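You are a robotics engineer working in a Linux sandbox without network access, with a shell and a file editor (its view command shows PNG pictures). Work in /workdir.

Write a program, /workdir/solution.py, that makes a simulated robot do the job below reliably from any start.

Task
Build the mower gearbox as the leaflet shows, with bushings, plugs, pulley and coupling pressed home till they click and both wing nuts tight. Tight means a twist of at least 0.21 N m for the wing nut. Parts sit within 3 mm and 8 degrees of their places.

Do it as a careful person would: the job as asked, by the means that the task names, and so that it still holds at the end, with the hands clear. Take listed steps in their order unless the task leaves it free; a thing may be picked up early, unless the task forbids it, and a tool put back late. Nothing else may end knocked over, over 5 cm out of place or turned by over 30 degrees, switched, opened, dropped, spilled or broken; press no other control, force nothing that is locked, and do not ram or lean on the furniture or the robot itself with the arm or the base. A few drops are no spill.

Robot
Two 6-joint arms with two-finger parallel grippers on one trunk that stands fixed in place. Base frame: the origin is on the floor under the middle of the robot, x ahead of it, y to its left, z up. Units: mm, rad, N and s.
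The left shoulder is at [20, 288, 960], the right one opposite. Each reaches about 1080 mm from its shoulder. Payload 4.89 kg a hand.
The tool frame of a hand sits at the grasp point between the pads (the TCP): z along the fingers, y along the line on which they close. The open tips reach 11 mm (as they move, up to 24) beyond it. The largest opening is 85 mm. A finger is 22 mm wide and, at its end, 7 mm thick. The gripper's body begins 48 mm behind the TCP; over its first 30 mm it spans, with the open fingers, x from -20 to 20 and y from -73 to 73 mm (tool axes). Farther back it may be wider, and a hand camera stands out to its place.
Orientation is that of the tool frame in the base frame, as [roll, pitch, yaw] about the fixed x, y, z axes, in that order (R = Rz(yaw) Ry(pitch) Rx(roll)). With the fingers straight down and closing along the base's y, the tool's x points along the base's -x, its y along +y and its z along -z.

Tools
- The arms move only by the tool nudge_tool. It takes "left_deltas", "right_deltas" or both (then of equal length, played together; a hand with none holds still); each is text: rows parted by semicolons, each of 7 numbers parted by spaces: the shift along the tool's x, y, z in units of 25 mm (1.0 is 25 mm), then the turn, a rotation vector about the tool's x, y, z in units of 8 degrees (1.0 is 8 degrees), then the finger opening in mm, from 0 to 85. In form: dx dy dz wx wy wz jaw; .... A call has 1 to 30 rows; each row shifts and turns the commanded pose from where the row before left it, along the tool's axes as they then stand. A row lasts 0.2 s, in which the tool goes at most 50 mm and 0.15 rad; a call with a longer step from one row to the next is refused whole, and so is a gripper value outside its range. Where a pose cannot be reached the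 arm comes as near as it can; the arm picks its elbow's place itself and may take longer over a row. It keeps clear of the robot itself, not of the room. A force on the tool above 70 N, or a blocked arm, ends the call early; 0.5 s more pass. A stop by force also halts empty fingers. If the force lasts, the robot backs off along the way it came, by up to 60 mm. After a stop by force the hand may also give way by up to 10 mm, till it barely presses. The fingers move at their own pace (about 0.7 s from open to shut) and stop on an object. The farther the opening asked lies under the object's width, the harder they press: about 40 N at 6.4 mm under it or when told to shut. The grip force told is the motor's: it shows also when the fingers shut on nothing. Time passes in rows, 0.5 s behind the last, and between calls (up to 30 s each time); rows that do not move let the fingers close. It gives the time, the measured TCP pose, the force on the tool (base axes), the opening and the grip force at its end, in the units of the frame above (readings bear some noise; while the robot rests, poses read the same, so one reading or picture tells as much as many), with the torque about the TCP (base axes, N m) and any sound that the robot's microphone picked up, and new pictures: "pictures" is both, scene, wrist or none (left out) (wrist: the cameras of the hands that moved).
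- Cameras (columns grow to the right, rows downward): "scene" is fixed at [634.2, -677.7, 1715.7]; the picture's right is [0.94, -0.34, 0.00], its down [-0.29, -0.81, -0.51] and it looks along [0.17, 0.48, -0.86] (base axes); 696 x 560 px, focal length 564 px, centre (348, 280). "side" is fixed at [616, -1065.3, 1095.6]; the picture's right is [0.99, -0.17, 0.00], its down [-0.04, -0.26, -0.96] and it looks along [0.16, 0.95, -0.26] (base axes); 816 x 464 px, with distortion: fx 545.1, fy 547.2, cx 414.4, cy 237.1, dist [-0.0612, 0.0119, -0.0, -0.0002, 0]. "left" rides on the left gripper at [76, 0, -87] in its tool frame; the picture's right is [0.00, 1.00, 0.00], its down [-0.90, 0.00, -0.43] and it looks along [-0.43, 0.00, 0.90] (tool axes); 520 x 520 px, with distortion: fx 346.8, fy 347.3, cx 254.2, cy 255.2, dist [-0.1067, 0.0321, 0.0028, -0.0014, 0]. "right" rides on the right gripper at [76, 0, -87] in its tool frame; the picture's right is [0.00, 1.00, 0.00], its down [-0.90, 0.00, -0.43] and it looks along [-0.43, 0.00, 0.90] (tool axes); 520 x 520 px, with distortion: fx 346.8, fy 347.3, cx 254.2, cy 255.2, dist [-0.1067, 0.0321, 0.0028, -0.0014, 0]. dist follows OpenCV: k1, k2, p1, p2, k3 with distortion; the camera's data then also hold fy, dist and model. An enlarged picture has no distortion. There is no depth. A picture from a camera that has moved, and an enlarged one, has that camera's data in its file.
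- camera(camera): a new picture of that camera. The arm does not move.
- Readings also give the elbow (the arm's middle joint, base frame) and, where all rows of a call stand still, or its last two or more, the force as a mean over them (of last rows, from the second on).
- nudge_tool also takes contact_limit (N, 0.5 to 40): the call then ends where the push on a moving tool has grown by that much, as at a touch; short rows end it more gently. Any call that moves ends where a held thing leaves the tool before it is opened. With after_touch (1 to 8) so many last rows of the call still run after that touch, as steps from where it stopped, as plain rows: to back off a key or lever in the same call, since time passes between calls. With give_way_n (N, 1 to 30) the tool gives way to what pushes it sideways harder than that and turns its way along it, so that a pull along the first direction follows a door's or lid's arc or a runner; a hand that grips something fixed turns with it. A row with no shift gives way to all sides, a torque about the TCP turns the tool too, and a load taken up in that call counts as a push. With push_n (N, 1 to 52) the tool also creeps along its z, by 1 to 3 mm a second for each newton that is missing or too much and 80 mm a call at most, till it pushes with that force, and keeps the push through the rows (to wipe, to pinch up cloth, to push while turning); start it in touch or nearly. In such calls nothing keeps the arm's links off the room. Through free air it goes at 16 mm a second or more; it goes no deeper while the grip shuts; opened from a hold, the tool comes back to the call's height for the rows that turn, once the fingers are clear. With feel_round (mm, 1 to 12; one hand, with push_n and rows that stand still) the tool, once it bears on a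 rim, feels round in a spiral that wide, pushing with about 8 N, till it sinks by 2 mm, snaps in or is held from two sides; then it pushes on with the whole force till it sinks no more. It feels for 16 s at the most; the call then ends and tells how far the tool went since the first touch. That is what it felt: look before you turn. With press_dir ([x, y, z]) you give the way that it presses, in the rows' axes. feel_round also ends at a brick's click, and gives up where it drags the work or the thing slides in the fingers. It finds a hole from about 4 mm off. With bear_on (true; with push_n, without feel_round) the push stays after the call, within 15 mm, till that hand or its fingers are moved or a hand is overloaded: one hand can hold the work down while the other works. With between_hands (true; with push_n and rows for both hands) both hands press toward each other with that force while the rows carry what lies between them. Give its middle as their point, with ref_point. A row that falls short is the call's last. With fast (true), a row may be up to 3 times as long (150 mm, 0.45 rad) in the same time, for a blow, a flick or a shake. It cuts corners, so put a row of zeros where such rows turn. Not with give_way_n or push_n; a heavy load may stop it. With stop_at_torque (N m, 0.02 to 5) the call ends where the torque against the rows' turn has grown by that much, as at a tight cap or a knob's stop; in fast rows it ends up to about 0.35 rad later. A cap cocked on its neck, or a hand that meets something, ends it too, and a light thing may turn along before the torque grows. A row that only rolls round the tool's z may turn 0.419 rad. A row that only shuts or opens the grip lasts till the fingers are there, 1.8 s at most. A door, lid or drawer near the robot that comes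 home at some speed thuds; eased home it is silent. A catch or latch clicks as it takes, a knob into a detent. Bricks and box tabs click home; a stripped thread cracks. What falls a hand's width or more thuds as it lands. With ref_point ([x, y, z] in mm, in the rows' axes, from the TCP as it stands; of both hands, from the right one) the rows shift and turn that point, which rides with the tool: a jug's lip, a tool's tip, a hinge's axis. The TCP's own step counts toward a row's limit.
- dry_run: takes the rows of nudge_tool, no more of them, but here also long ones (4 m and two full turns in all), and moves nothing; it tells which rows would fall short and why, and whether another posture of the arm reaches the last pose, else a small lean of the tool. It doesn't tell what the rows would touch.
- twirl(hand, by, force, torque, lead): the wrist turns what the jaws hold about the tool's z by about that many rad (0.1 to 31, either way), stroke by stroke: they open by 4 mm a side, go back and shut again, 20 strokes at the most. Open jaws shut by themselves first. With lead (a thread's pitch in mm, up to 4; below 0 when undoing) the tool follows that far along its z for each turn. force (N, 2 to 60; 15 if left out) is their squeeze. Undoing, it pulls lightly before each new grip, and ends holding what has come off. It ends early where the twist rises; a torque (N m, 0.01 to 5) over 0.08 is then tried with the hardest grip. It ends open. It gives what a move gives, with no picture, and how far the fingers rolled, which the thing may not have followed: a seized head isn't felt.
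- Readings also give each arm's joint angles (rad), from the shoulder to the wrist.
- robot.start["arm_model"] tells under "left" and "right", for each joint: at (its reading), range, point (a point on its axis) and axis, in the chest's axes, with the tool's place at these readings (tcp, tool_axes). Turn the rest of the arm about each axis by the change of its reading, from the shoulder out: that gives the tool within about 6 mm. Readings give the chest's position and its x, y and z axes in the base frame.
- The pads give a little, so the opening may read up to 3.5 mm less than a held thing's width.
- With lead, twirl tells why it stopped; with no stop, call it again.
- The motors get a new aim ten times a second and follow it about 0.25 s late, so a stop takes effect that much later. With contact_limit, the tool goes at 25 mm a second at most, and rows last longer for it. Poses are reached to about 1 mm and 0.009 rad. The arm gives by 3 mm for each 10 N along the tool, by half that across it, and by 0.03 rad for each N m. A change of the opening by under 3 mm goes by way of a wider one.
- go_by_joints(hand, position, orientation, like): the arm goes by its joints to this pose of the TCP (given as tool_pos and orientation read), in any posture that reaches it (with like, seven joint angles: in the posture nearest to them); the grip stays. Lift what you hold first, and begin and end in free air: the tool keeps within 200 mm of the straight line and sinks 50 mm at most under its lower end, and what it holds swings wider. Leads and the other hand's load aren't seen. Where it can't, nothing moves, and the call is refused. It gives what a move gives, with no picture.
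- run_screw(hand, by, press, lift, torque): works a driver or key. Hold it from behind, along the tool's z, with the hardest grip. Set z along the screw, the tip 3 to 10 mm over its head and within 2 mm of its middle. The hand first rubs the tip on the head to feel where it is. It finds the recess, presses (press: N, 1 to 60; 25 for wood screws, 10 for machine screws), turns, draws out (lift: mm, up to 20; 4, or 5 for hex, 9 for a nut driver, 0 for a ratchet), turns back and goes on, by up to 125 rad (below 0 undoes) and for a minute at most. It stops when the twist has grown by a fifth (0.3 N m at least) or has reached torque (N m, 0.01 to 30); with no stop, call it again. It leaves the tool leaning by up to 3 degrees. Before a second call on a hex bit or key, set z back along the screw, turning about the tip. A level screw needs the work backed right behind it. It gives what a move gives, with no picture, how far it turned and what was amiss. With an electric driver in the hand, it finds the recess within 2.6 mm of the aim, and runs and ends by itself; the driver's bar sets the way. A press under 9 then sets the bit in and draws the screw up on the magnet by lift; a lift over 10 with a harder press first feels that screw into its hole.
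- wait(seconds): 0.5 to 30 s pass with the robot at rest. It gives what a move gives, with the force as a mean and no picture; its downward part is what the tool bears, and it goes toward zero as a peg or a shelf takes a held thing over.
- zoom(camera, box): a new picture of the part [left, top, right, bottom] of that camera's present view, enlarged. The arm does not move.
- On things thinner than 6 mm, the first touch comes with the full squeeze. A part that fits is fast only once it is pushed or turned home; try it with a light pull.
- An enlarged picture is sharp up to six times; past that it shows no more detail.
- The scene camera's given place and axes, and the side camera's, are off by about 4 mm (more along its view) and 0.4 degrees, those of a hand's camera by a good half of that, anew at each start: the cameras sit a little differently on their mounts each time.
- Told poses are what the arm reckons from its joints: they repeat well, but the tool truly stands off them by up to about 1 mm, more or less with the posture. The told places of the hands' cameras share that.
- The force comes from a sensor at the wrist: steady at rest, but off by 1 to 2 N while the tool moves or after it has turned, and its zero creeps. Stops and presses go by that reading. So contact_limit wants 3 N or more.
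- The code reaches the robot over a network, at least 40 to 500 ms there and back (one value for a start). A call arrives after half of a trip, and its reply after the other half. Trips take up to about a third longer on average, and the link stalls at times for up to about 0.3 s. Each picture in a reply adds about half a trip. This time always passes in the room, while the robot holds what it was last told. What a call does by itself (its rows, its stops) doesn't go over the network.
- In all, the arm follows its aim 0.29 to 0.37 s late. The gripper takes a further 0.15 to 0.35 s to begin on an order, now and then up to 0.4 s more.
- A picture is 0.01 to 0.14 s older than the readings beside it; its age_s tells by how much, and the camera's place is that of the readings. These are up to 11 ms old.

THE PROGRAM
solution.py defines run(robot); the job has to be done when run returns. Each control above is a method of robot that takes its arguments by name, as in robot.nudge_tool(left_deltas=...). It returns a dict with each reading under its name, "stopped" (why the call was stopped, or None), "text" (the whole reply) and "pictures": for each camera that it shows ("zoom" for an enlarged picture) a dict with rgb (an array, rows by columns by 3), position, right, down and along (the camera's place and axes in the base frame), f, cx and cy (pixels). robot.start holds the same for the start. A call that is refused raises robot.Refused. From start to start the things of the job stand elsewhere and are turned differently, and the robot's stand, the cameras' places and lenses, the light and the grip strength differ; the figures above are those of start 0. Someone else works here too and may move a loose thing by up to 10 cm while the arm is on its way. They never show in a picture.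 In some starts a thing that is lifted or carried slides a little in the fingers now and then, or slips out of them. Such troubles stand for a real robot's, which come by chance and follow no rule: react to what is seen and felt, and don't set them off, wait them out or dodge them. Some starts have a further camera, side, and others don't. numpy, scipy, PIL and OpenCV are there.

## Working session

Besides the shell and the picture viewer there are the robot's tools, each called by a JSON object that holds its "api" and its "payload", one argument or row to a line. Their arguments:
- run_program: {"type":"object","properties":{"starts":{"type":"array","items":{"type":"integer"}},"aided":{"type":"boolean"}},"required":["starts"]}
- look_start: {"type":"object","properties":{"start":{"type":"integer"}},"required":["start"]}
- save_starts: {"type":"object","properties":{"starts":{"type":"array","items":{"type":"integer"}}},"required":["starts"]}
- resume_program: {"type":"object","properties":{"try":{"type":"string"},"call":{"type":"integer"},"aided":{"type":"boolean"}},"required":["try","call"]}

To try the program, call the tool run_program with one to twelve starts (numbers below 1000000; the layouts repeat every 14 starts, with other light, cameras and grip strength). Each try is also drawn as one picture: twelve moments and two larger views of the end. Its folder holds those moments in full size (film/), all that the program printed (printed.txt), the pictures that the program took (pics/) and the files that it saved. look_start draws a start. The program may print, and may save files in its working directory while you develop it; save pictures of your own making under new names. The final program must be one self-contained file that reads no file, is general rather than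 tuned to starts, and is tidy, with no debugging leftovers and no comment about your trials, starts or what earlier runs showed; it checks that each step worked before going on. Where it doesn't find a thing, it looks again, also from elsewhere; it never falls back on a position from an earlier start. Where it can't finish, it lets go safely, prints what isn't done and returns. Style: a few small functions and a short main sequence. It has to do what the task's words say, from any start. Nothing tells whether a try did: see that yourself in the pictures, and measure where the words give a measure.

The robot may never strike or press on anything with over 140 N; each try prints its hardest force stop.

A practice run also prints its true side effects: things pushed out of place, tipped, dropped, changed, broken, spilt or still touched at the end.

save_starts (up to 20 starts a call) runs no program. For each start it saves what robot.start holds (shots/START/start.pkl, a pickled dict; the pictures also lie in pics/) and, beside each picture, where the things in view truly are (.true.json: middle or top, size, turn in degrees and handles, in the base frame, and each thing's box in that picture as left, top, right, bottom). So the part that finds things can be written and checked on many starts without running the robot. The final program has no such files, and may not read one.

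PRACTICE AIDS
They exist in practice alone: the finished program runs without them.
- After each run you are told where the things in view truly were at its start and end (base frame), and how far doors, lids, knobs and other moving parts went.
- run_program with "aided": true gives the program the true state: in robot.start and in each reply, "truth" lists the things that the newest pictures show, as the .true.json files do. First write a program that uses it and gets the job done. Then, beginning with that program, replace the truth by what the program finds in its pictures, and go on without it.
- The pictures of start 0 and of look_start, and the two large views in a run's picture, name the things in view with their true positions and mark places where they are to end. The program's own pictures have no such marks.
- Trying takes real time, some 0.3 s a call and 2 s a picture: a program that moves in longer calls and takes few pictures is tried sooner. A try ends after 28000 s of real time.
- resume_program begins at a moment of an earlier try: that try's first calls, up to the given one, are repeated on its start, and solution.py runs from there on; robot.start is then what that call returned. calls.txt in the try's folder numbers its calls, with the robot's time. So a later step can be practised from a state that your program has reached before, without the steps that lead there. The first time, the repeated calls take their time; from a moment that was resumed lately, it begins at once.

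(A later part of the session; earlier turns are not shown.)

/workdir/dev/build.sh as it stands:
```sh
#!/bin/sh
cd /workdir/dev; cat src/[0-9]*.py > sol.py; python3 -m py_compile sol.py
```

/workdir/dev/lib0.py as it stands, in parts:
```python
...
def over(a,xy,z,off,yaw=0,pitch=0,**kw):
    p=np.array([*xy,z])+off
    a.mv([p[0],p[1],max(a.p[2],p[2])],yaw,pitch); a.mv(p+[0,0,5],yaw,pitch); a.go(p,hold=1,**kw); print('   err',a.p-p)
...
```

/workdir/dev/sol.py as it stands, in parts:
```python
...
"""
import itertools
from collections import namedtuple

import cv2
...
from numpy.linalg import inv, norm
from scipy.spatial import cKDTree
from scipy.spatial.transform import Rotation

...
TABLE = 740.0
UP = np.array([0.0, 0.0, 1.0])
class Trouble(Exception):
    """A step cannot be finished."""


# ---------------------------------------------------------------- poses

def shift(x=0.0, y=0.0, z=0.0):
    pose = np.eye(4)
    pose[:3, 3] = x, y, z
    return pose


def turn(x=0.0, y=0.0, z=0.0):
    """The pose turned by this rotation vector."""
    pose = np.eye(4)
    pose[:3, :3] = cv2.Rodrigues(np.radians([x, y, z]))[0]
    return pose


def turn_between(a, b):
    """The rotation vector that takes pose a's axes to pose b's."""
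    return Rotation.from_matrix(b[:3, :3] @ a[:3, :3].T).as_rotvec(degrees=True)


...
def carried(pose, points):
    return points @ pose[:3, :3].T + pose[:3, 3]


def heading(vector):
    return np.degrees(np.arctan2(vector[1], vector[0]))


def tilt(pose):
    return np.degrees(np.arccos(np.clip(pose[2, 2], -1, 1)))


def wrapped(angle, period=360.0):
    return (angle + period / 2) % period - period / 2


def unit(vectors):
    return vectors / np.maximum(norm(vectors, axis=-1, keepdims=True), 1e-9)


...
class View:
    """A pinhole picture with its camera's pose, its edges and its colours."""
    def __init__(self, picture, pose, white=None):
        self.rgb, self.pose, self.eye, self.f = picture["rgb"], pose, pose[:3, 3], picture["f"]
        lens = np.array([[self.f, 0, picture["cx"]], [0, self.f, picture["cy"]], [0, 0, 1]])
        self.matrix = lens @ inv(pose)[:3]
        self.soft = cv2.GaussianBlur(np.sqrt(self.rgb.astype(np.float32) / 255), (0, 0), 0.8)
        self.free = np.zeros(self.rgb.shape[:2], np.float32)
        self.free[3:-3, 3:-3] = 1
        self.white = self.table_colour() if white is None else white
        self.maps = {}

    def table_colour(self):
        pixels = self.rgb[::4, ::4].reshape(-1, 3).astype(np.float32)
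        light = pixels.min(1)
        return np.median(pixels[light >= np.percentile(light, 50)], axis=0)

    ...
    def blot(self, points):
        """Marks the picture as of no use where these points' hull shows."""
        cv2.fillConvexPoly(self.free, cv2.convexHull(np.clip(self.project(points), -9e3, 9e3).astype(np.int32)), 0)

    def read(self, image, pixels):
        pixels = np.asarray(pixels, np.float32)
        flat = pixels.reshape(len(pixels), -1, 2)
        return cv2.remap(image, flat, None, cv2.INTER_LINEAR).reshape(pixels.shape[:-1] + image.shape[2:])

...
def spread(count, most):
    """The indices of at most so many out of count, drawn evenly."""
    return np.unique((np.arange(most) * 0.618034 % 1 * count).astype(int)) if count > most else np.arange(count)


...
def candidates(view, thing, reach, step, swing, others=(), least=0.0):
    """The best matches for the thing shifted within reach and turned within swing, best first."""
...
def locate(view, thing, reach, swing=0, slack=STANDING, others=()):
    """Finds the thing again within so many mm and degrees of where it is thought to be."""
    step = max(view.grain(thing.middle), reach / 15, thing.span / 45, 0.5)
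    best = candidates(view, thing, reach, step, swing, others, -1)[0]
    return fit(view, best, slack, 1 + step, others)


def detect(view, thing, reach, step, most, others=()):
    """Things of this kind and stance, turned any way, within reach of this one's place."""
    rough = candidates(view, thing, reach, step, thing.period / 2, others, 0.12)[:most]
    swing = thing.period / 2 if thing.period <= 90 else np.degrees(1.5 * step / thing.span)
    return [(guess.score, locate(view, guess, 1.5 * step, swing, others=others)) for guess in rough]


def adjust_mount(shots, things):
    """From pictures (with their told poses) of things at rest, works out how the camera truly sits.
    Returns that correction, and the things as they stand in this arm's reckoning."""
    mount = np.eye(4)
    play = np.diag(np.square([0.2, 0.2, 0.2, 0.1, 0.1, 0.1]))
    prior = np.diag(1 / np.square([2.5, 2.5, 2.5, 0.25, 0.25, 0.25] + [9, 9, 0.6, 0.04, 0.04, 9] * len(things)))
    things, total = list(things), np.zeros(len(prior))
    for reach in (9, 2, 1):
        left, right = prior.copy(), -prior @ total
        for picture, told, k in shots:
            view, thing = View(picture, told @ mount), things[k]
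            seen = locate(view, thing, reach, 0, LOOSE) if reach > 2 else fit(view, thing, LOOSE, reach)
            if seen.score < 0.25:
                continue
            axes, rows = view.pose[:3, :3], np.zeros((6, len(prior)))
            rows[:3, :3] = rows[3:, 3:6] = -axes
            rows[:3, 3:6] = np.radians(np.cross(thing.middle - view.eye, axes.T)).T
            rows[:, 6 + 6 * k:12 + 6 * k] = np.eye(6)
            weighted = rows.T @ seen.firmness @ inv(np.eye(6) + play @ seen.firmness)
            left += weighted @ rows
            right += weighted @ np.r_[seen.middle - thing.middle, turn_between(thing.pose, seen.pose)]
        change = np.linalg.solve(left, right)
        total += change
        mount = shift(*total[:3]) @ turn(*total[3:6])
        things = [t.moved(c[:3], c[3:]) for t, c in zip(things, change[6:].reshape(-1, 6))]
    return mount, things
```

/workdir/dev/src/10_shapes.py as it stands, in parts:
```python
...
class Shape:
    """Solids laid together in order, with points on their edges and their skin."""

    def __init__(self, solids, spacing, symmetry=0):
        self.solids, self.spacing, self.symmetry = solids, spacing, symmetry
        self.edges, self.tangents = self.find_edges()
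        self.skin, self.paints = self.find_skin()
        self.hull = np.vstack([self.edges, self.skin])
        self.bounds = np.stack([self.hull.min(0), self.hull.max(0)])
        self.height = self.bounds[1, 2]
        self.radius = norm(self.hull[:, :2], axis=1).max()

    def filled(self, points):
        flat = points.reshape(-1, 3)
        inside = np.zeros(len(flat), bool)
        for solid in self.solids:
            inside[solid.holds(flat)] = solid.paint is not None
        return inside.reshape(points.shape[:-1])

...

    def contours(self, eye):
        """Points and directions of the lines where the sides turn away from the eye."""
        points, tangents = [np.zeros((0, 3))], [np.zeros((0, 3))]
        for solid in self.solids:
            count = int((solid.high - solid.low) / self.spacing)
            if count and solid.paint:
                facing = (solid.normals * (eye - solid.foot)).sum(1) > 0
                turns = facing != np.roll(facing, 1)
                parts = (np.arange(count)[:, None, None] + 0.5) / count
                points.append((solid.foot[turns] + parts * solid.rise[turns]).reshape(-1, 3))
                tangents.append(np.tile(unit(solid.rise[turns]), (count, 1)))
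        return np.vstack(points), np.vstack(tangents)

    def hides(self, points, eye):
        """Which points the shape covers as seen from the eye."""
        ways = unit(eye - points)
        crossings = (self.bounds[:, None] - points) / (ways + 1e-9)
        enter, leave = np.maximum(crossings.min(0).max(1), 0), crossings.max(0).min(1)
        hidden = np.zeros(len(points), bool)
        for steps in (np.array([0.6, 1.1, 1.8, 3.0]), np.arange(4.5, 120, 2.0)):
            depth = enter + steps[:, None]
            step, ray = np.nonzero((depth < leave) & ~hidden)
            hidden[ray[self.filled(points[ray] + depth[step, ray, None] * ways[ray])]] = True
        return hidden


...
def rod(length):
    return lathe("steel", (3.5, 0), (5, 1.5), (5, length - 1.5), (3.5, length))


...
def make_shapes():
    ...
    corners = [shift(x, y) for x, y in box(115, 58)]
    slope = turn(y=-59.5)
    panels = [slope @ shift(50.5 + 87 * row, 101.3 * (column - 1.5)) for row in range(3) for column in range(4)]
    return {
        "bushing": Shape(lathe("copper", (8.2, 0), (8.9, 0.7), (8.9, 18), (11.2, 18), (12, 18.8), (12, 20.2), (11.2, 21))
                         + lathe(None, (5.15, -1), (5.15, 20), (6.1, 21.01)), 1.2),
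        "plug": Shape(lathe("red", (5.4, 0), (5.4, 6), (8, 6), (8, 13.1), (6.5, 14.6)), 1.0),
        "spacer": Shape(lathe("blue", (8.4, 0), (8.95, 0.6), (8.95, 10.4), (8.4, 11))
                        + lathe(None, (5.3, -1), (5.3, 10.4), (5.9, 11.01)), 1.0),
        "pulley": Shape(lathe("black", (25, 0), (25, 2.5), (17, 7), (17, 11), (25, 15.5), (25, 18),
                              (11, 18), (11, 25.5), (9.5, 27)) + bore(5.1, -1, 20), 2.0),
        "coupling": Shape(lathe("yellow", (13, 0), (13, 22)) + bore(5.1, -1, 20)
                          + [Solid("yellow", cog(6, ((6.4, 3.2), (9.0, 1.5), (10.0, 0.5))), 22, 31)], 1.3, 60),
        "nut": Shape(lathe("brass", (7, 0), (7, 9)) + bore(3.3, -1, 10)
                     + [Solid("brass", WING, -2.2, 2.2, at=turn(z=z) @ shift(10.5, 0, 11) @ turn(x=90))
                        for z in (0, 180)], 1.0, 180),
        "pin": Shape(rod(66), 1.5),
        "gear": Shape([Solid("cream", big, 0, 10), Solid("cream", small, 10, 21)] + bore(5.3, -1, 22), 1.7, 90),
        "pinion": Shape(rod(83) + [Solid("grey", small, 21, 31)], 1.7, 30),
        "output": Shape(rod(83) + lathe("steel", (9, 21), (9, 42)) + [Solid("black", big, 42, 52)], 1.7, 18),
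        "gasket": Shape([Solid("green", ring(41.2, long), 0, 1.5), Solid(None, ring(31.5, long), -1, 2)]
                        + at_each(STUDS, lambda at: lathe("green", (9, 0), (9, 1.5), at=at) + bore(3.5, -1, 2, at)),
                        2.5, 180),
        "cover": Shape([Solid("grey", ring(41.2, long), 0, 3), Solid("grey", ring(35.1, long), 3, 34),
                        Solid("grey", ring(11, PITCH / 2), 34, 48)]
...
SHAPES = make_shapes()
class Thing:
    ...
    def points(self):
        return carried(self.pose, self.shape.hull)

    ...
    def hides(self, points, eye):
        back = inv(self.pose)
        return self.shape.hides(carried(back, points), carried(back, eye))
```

```bash
cd /workdir/dev; rm src/15_hand.py; cat > src/30_arm.py <<'E'

# ---------------------------------------------------------------- the arms

TOLD_MOUNT = np.array([[0, -0.9029, -0.4298, 76], [1, 0, 0, 0], [0, -0.4298, 0.9029, -87], [0, 0, 0, 1]])
PAD = 11.0


def down(yaw, lean=0.0):
    """The fingers down, closing across the yaw's heading and swung toward it by the lean."""
    return turn(z=yaw) @ turn(y=-lean) @ np.diag([-1.0, 1, -1, 1])


def slant(vector, yaw):
    """The angle from straight up to the vector, toward the yaw's heading."""
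    return np.degrees(np.arctan2(vector @ turn(z=yaw)[:3, 0], vector[2]))


def yaw_and_lean(pose):
    yaw = heading(pose[:3, 1]) - 90
    return np.array([yaw, -slant(-pose[:3, 2], yaw)])


def tip_depth(opening):
    """How far the fingertips reach beyond the TCP."""
    return np.interp(opening, (25, 40, 55, 70, 85), (24, 22.5, 20, 16.3, 10.9))


def hand_boxes(inner, outer, margin):
    """The low and high corners, in the tool's frame, of what the hand fills while its opening
    goes from inner to outer. The margin counts once at the fingertips and more farther back."""
    tip, near, far = tip_depth(inner), inner / 2, outer / 2
    finger = [(-PAD, near, tip - 7, PAD, far + 7, tip, 1), (-PAD, near, tip - 36, PAD, far + 13, tip - 7, 1),
              (-14, near + 4, tip - 50, 14, far + 26, tip - 34, 1.5), (-20, near + 4, -52, 20, far + 41, tip - 50, 2)]
    body = [(-20, -75, -80, 20, 75, -46, 2), (-38, -45, -300, 38, 45, -75, 3),
            (-57, -17, -118, -33, 17, -78, 3), (30, -20, -125, 100, 20, -76, 3)]
    parts = np.array(finger + [(x0, -y1, z0, x1, -y0, z1, k) for x0, y0, z0, x1, y1, z1, k in finger] + body)
    grown = margin * parts[:, 6:]
    return np.stack([parts[:, :3] - grown * (1, 0, 0) - grown * (0, 1, 0) * (parts[:, 1:2] < 0),
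                     parts[:, 3:6] + grown * (1, 0, 0) + grown * (0, 1, 0) * (parts[:, 4:5] > 0)], 1)


def corners(boxes):
    return np.stack([boxes[..., pick, range(3)] for pick in itertools.product((0, 1), repeat=3)], -2)


def headroom(pose, boxes, tops):
    """How far boxes at this pose could sink before they meet the table or one of the points."""
    outline = carried(pose, corners(boxes).reshape(-1, 3))
    low, high = outline.min(0), outline.max(0)
    near = carried(inv(pose), tops[((tops[:, :2] > low[:2]) & (tops[:, :2] < high[:2])).all(1)])
    crossings = (boxes[:, :, None] - near) / (pose[2, :3] + 1e-9)
    enter, leave = crossings.min(1).max(2), crossings.max(1).min(2)
    return enter[enter < leave].min(initial=low[2] - TABLE)


def camera_pose(picture):
    pose = shift(*picture["position"])
    pose[:3, :3] = np.array([picture["right"], picture["down"], picture["along"]]).T
    return pose


class Arm:
    """One arm with its gripper and its camera. Every move sets out from the measured pose."""

    def __init__(self, robot, side, sounds):
        self.robot, self.side, self.sounds = robot, side, sounds
        self.sign = 1 if side == "right" else -1
        self.shoulder = np.array([60.0, -420 * self.sign, 960])
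        self.home = shift(450, -450 * self.sign, 1050) @ down(0)
        self.lens = robot.start["pictures"][side]
        self.mount, self.offset, self.white = np.eye(4), np.zeros(3), None
        self.gaps = [(camera_pose(self.lens) @ inv(TOLD_MOUNT))[:3, 3] - robot.start[f"{side}_tool_pos"]]
        self.jaw, self.held = 85.0, None
        self.note(robot.start)

    def note(self, reply):
        self.reading = np.array(reply[f"{self.side}_tool_pos"])
        self.pose = shift(*(self.reading + np.median(self.gaps[-9:], axis=0) + self.offset))
        self.pose[:3, :3] = Rotation.from_euler("xyz", reply[f"{self.side}_orientation"]).as_matrix()
        self.width, self.torque = reply[f"{self.side}_grip_width"], np.array(reply[f"{self.side}_torque"])
        self.force = np.array(reply[f"{self.side}_contact_force"])
        self.listen(reply)

    def listen(self, reply):
        for line in reply["text"].splitlines():
            if line.startswith("heard"):
                self.sounds.update(re.findall(r"\w+", line))

    def posture(self, pose):
        """For this pose: the mm of reach to spare, the arm's heading and the roll of its wrist."""
        wrist = pose[:3, 3] - 242 * pose[:3, 2] - self.shoulder
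        way = heading(wrist) - self.sign * np.degrees(np.arcsin(133.3 / max(norm(wrist[:2]), 134)))
        across = turn(z=way)[:3, 1]
        link = unit(np.cross(across, pose[:3, 2]))
        roll = np.degrees(np.arctan2(pose[:3, 1] @ link, pose[:3, 0] @ link))
        return 817 - norm(wrist + 99.9 * link - self.sign * 133.3 * across), way, roll

    def reaches(self, pose, rise=0.0):
        """Whether the arm gets to the pose, and from there straight up by the rise."""
        spare, _, roll = self.posture(pose)
        return abs(roll) < 168 and min(spare, self.posture(shift(z=rise) @ pose)[0]) > 7

    def bearing(self, pose):
        """The pose's place, yaw and lean, with the yaw counted the way round that the wrist goes."""
        (yaw, lean), (_, way, roll) = yaw_and_lean(pose), self.posture(pose)
        return np.r_[pose[:3, 3], way + roll + wrapped(yaw - way - roll), lean]

    def send(self, rows, **options):
        """Runs the rows. Returns whether they ran to their end."""
        for k in range(0, len(rows), 30):
            text = "; ".join(" ".join(f"{value:.5f}" for value in row) for row in rows[k:k + 30])
            reply = self.robot.nudge_tool(**{f"{self.side}_deltas": text}, **options)
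            self.note(reply)
            log(self, reply)  # dev
            if self.held and self.width < 3:
                raise Lost(f"the {self.held.kind} has left the fingers")
            if reply["stopped"]:
                return False
        return True

    def rows(self, poses, stride):
        """The rows that lead from each pose to the next; a pose given twice makes a pause."""
        rows = []
        for start, end in zip(poses, poses[1:]):
            move, spin = end[:3, 3] - start[:3, 3], start[:3, :3].T @ turn_between(start, end)
            count = int(max(norm(move) / stride, norm(spin) / 8)) + 1
            for k in range(count):
                axes = (start @ turn(*spin * k / count))[:3, :3]
                rows.append([*axes.T @ move / count / 25, *spin / count / 8, self.jaw])
        return rows

    def go(self, pose, stride=25.0, **options):
        """Goes straight to the pose and settles there."""
        return self.send(self.rows([self.pose, pose, pose], stride), **options)

    def rise(self, by):
        return self.go(shift(z=by) @ self.pose, 12.0)

    def sink(self, by, limit, stride=4.0):
        """Goes down, but no farther than to a touch of this force."""
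        return self.go(shift(z=-by) @ self.pose, stride, contact_limit=limit)

    def grip(self, jaw):
        self.jaw = jaw
        self.send([[0] * 6 + [jaw]])

    def let_go(self, jaw):
        self.held = None
        self.grip(jaw)

    def way_to(self, goal):
        """Closely spaced poses from here to the goal, drawn in where they would be out of reach."""
        marks = np.linspace(self.bearing(self.pose), self.bearing(goal), 13)
        for mark in marks[1:-1]:
            while self.posture(shift(*mark[:3] + 40 * UP) @ down(*mark[3:]))[0] < 7 and mark[0] > 300:
                mark[:2] -= 5 * unit(mark[:2] - self.shoulder[:2])
        steps = np.diff(marks, axis=0)
        run = np.r_[0, np.cumsum(np.maximum(norm(steps[:, :2], axis=1) / 24, norm(steps[:, 3:], axis=1) / 7.5) + 1e-6)]
        at = np.linspace(0, run[-1], int(run[-1]) + 2)
        return [shift(*mark[:3]) @ down(*mark[3:]) for mark in np.array([np.interp(at, run, c) for c in marks.T]).T]

    def travel(self, goal, tops, jaw=None):
        """Goes up, over everything on the way, and down to the goal. The jaw is set once it is up."""
        widths = (self.width, self.width if jaw is None else jaw)
        boxes = hand_boxes(min(widths), max(widths), 5)
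        if self.held:
            load = self.held.points()
            boxes = np.vstack([boxes, [[load.min(0) - (8, 8, 0), load.max(0) + (8, 8, 0)]]])
        way = self.way_to(goal)
        heights = maximum_filter1d([pose[2, 3] + max(0, 15 - headroom(pose, boxes, tops)) for pose in way], 3)
        heights = [max(heights - 20 * np.abs(np.arange(len(way)) - k)) for k in range(len(way))]
        way = [shift(z=z - pose[2, 3]) @ pose for pose, z in zip(way, heights)]
        rows = self.rows([self.pose, way[0], way[0]], 15.0)
        self.jaw = self.jaw if jaw is None else jaw
        arrived = self.send(rows + self.rows(way + way[-1:], 33.0) + self.rows([way[-1], goal, goal], 20.0))
        if not arrived or norm((self.pose - goal)[:3, 3]) > 8:
            raise Hindered(f"the {self.side} arm was stopped on its way")

    def box_round(self, points):
        """The square of the camera's picture that holds these points."""
        lens, seen = self.lens, carried(inv(self.pose @ TOLD_MOUNT @ self.mount), points)
        rays = np.clip(seen[:, :2] / np.maximum(seen[:, 2:], 1), -0.8, 0.8)
        pixels = rays * (1 + lens["dist"][0] * (rays ** 2).sum(1, keepdims=True)) * lens["f"] + (lens["cx"], lens["cy"])
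        size = min(lens["rgb"].shape[:2])
        half = np.clip(np.ptp(pixels, axis=0).max() / 2, size / 12 + 1, size / 2 - 20)
        middle = np.clip((pixels.min(0) + pixels.max(0)) / 2, half, size - half)
        return [int(value) for value in np.r_[middle - half, middle + half]]

    def look(self, points):
        """A picture of these points, with the fingers blotted out."""
        reply = self.robot.zoom(camera=self.side, box=self.box_round(points))
        self.listen(reply)
        picture = reply["pictures"]["zoom"]
        told = camera_pose(picture)
        self.gaps.append((told @ inv(TOLD_MOUNT))[:3, 3] - self.reading)
        told = shift(*self.offset) @ told
        self.pose = told @ inv(TOLD_MOUNT)
        view = View(picture, told @ self.mount, self.white)
        self.white = view.white
        fingers = hand_boxes(self.width, self.width, 0.5)[:8]
        fingers[:, 0, 0] = 0
        for finger in corners(fingers):
            view.blot(carried(self.pose, finger))
        keep_view(self, view, reply)  # dev
        return view
E
python3 - <<'E'
p='src/00_head.py'; s=open(p).read()
s=s.replace('''import itertools
from collections import namedtuple
''','''import functools
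import itertools
import re
from collections import Counter, namedtuple
''').replace('''from scipy.spatial import cKDTree
''','''from scipy.ndimage import maximum_filter1d, minimum_filter
from scipy.spatial import cKDTree
''').replace('''    """A step cannot be finished."""
''','''    """A step cannot be finished."""


class Lost(Trouble):
    """The part has left the fingers."""


class Hindered(Trouble):
    """A move did not get to its end."""
''')
open(p,'w').write(s)
p='src/20_vision.py'; s=open(p).read()
s=s.replace('''        self.rgb, self.pose, self.eye, self.f = picture["rgb"], pose, pose[:3, 3], picture["f"]
        lens = np.array([[self.f, 0, picture["cx"]], [0, self.f, picture["cy"]], [0, 0, 1]])
        self.matrix = lens @ inv(pose)[:3]
''','''        self.rgb, self.f = picture["rgb"], picture["f"]
        self.lens = np.array([[self.f, 0, picture["cx"]], [0, self.f, picture["cy"]], [0, 0, 1]])
        self.place(pose)
''').replace('''    def table_colour(self):''','''    def place(self, pose):
        self.pose, self.eye, self.matrix = pose, pose[:3, 3], self.lens @ inv(pose)[:3]

    def table_colour(self):''')
a=s.index('def detect('); b=s.index('def adjust_mount')
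s=s[:a]+'''def detect(view, thing, reach, step, most, known=()):
    """Things of this kind and stance, turned any way, within reach of this one's place.
    What would lie behind or within a known thing is passed over."""
    guesses = candidates(view, thing, reach, step, thing.period / 2, least=0.1)
    in_sight = (guess for guess in guesses[:6 * most] if not any(guess.behind(other, view.eye) for other in known))
    swing = thing.period / 2 if thing.period <= 90 else np.degrees(1.5 * step / thing.span)
    return [locate(view, guess, 1.5 * step, swing, others=guess.neighbours(known)) for guess in itertools.islice(in_sight, most)]


'''+s[b:]
s=s.replace('''def adjust_mount(shots, things):
    """From pictures (with their told poses) of things at rest, works out how the camera truly sits.
''','''def adjust_mount(shots, things):
    """From views of things at rest, each with the index of its thing, works out how the camera truly sits.
''').replace('''    things, total = list(things), np.zeros(len(prior))
''','''    told, total = [view.pose for view, _ in shots], np.zeros(len(prior))
''').replace('''        for picture, told, k in shots:
            view, thing = View(picture, told @ mount), things[k]
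''','''        for (view, k), pose in zip(shots, told):
            view.place(pose @ mount)
            thing = things[k]
''')
open(p,'w').write(s)
p='src/10_shapes.py'; s=open(p).read()
s=s.replace('''    def hides(self, points, eye):
        back = inv(self.pose)
        return self.shape.hides(carried(back, points), carried(back, eye))
''','''    def hides(self, points, eye):
        back = inv(self.pose)
        return self.shape.hides(carried(back, points), carried(back, eye))

    def neighbours(self, things, gap=60.0):
        return [other for other in things if other is not self
                and norm((other.middle - self.middle)[:2]) < self.shape.size + other.shape.size + gap]

    def behind(self, other, eye):
        """Whether the other thing covers most of this one."""
        return bool(self.neighbours([other], 150)) and other.hides(self.points()[spread(len(self.shape.hull), 20)], eye).mean() > 0.6
''').replace('''        self.radius = norm(self.hull[:, :2], axis=1).max()
''','''        self.radius = norm(self.hull[:, :2], axis=1).max()
        self.size = norm(self.hull - UP * self.height / 2, axis=1).max()
''').replace('''    def contours(self, eye):''','''    @functools.cached_property
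    def stances(self):
        """The poses in which it can rest on a flat at height zero, the upright one first."""
        cells = np.stack(np.meshgrid(*np.linspace(*self.bounds, 25).T), -1)
        centre = cells[self.filled(cells)].mean(0)
        rolls = np.arange(0, 180, 3) if self.symmetry == 180 else [0]
        turns = np.array([[turn(y=tip) @ turn(z=roll) for roll in rolls] for tip in range(1, 101 if self.two_way else 181)])
        heights = (turns[..., 2, :3] @ (centre - self.edges).T).max(-1)
        rests = (heights <= minimum_filter(heights, (25, 9), mode=("nearest", "wrap")))
        rests[:15], rests[179:, 1:] = False, False
        return [np.eye(4)] + [shift(z=-carried(pose, self.hull)[:, 2].min()) @ pose for pose in turns[rests]]

    def contours(self, eye):''').replace('''    def __init__(self, solids, spacing, symmetry=0):
        self.solids, self.spacing, self.symmetry = solids, spacing, symmetry
''','''    def __init__(self, solids, spacing, symmetry=0, two_way=False):
        self.solids, self.spacing, self.symmetry, self.two_way = solids, spacing, symmetry, two_way
''').replace('(5.9, 11.01)), 1.0)','(5.9, 11.01)), 1.0, two_way=True)').replace('Shape(rod(66), 1.5)','Shape(rod(66), 1.5, two_way=True)')
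open(p,'w').write(s)
E
sh build.sh; export OMP_NUM_THREADS=1; python3 - <<'E'
import time; t=time.time()
from sol import *
print(time.time()-t)
for k in 'bushing plug spacer pulley coupling nut pin gear pinion output'.split():
    t=time.time(); print(k,len(SHAPES[k].hull),[(round(tilt(p)),round(heading(p[2,:2]))) for p in SHAPES[k].stances],round(time.time()-t,2))
print({k:len(s.hull) for k,s in SHAPES.items()})
import pickle
st=pickle.load(open('../shots/0/start.pkl','rb'))
class R: start=st
for side in('left','right'):
    a=Arm(R,side,Counter()); print(a.posture(a.pose),a.bearing(a.pose),np.degrees(st[side+'_joint angles']))
    for y in(-150,-100,100,150):
        p=shift(800,-100,800)@down(y,25); print(y,np.round(a.posture(p)),a.bearing(p).round())
E
```

```text
0.7610321044921875
bushing 863 [(0, 0), (80, 180), (180, 180)] 0.02
plug 470 [(0, 0), (90, 180), (180, 180)] 0.02
spacer 570 [(0, 0), (90, 180)] 0.01
pulley 1051 [(0, 0), (90, 180), (180, 180)] 0.02
coupling 733 [(0, 0), (90, 180), (180, 180)] 0.02
nut 622 [(0, 0), (90, 99), (90, 75), (115, 90), (121, 180)] 1.22
pin 484 [(0, 0), (90, 180)] 0.01
gear 1577 [(0, 0), (180, 180)] 0.02
pinion 1006 [(0, 0), (104, 180)] 0.02
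output 1731 [(0, 0), (62, 180), (90, 180), (127, 180)] 0.02
{'bushing': 863, 'plug': 470, 'spacer': 570, 'pulley': 1051, 'coupling': 733, 'nut': 622, 'pin': 484, 'gear': 1577, 'pinion': 1006, 'output': 1731, 'gasket': 1301, 'cover': 2123, 'base': 3871, 'rack': 1315, 'stand': 798, 'leaflet': 3415}
(np.float64(200.8798220846852), np.float64(-16.943988136513862), np.float64(16.85273859948007)) [ 5.83219121e+02  1.21389362e+02  1.09451737e+03 -9.12523289e-02
  3.87348590e-18] [16.7876634  13.17802929  0.         82.2194436  95.39747289 90.01166962
 16.7876634 ]
-150 [ -34.  -21. -131.] [ 800. -100.  800. -150.   25.]
-100 [ 59. -20. -79.] [ 800. -100.  800. -100.   25.]
100 [-62. -32. 134.] [ 800. -100.  800.  100.   25.]
150 [-96. -27. 177.] [ 800. -100.  800.  150.   25.]
(np.float64(328.19232485158756), np.float64(-0.0106204594677628), np.float64(-0.012718746252269481)) [ 5.22972879e+02 -2.86884286e+02  1.04456839e+03 -2.32925517e-02
 -1.14591578e-01] [ -0.11459156  -2.17723962   0.         106.68474145 104.39291027
  90.01166962  -0.11459156]
-150 [   4.   16. -167.] [ 800. -100.  800. -150.   25.]
-100 [  53.   20. -123.] [ 800. -100.  800. -100.   25.]
100 [136.   6.  94.] [ 800. -100.  800.  100.   25.]
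150 [ 44.   9. 144.] [ 800. -100.  800.  150.   25.]
```

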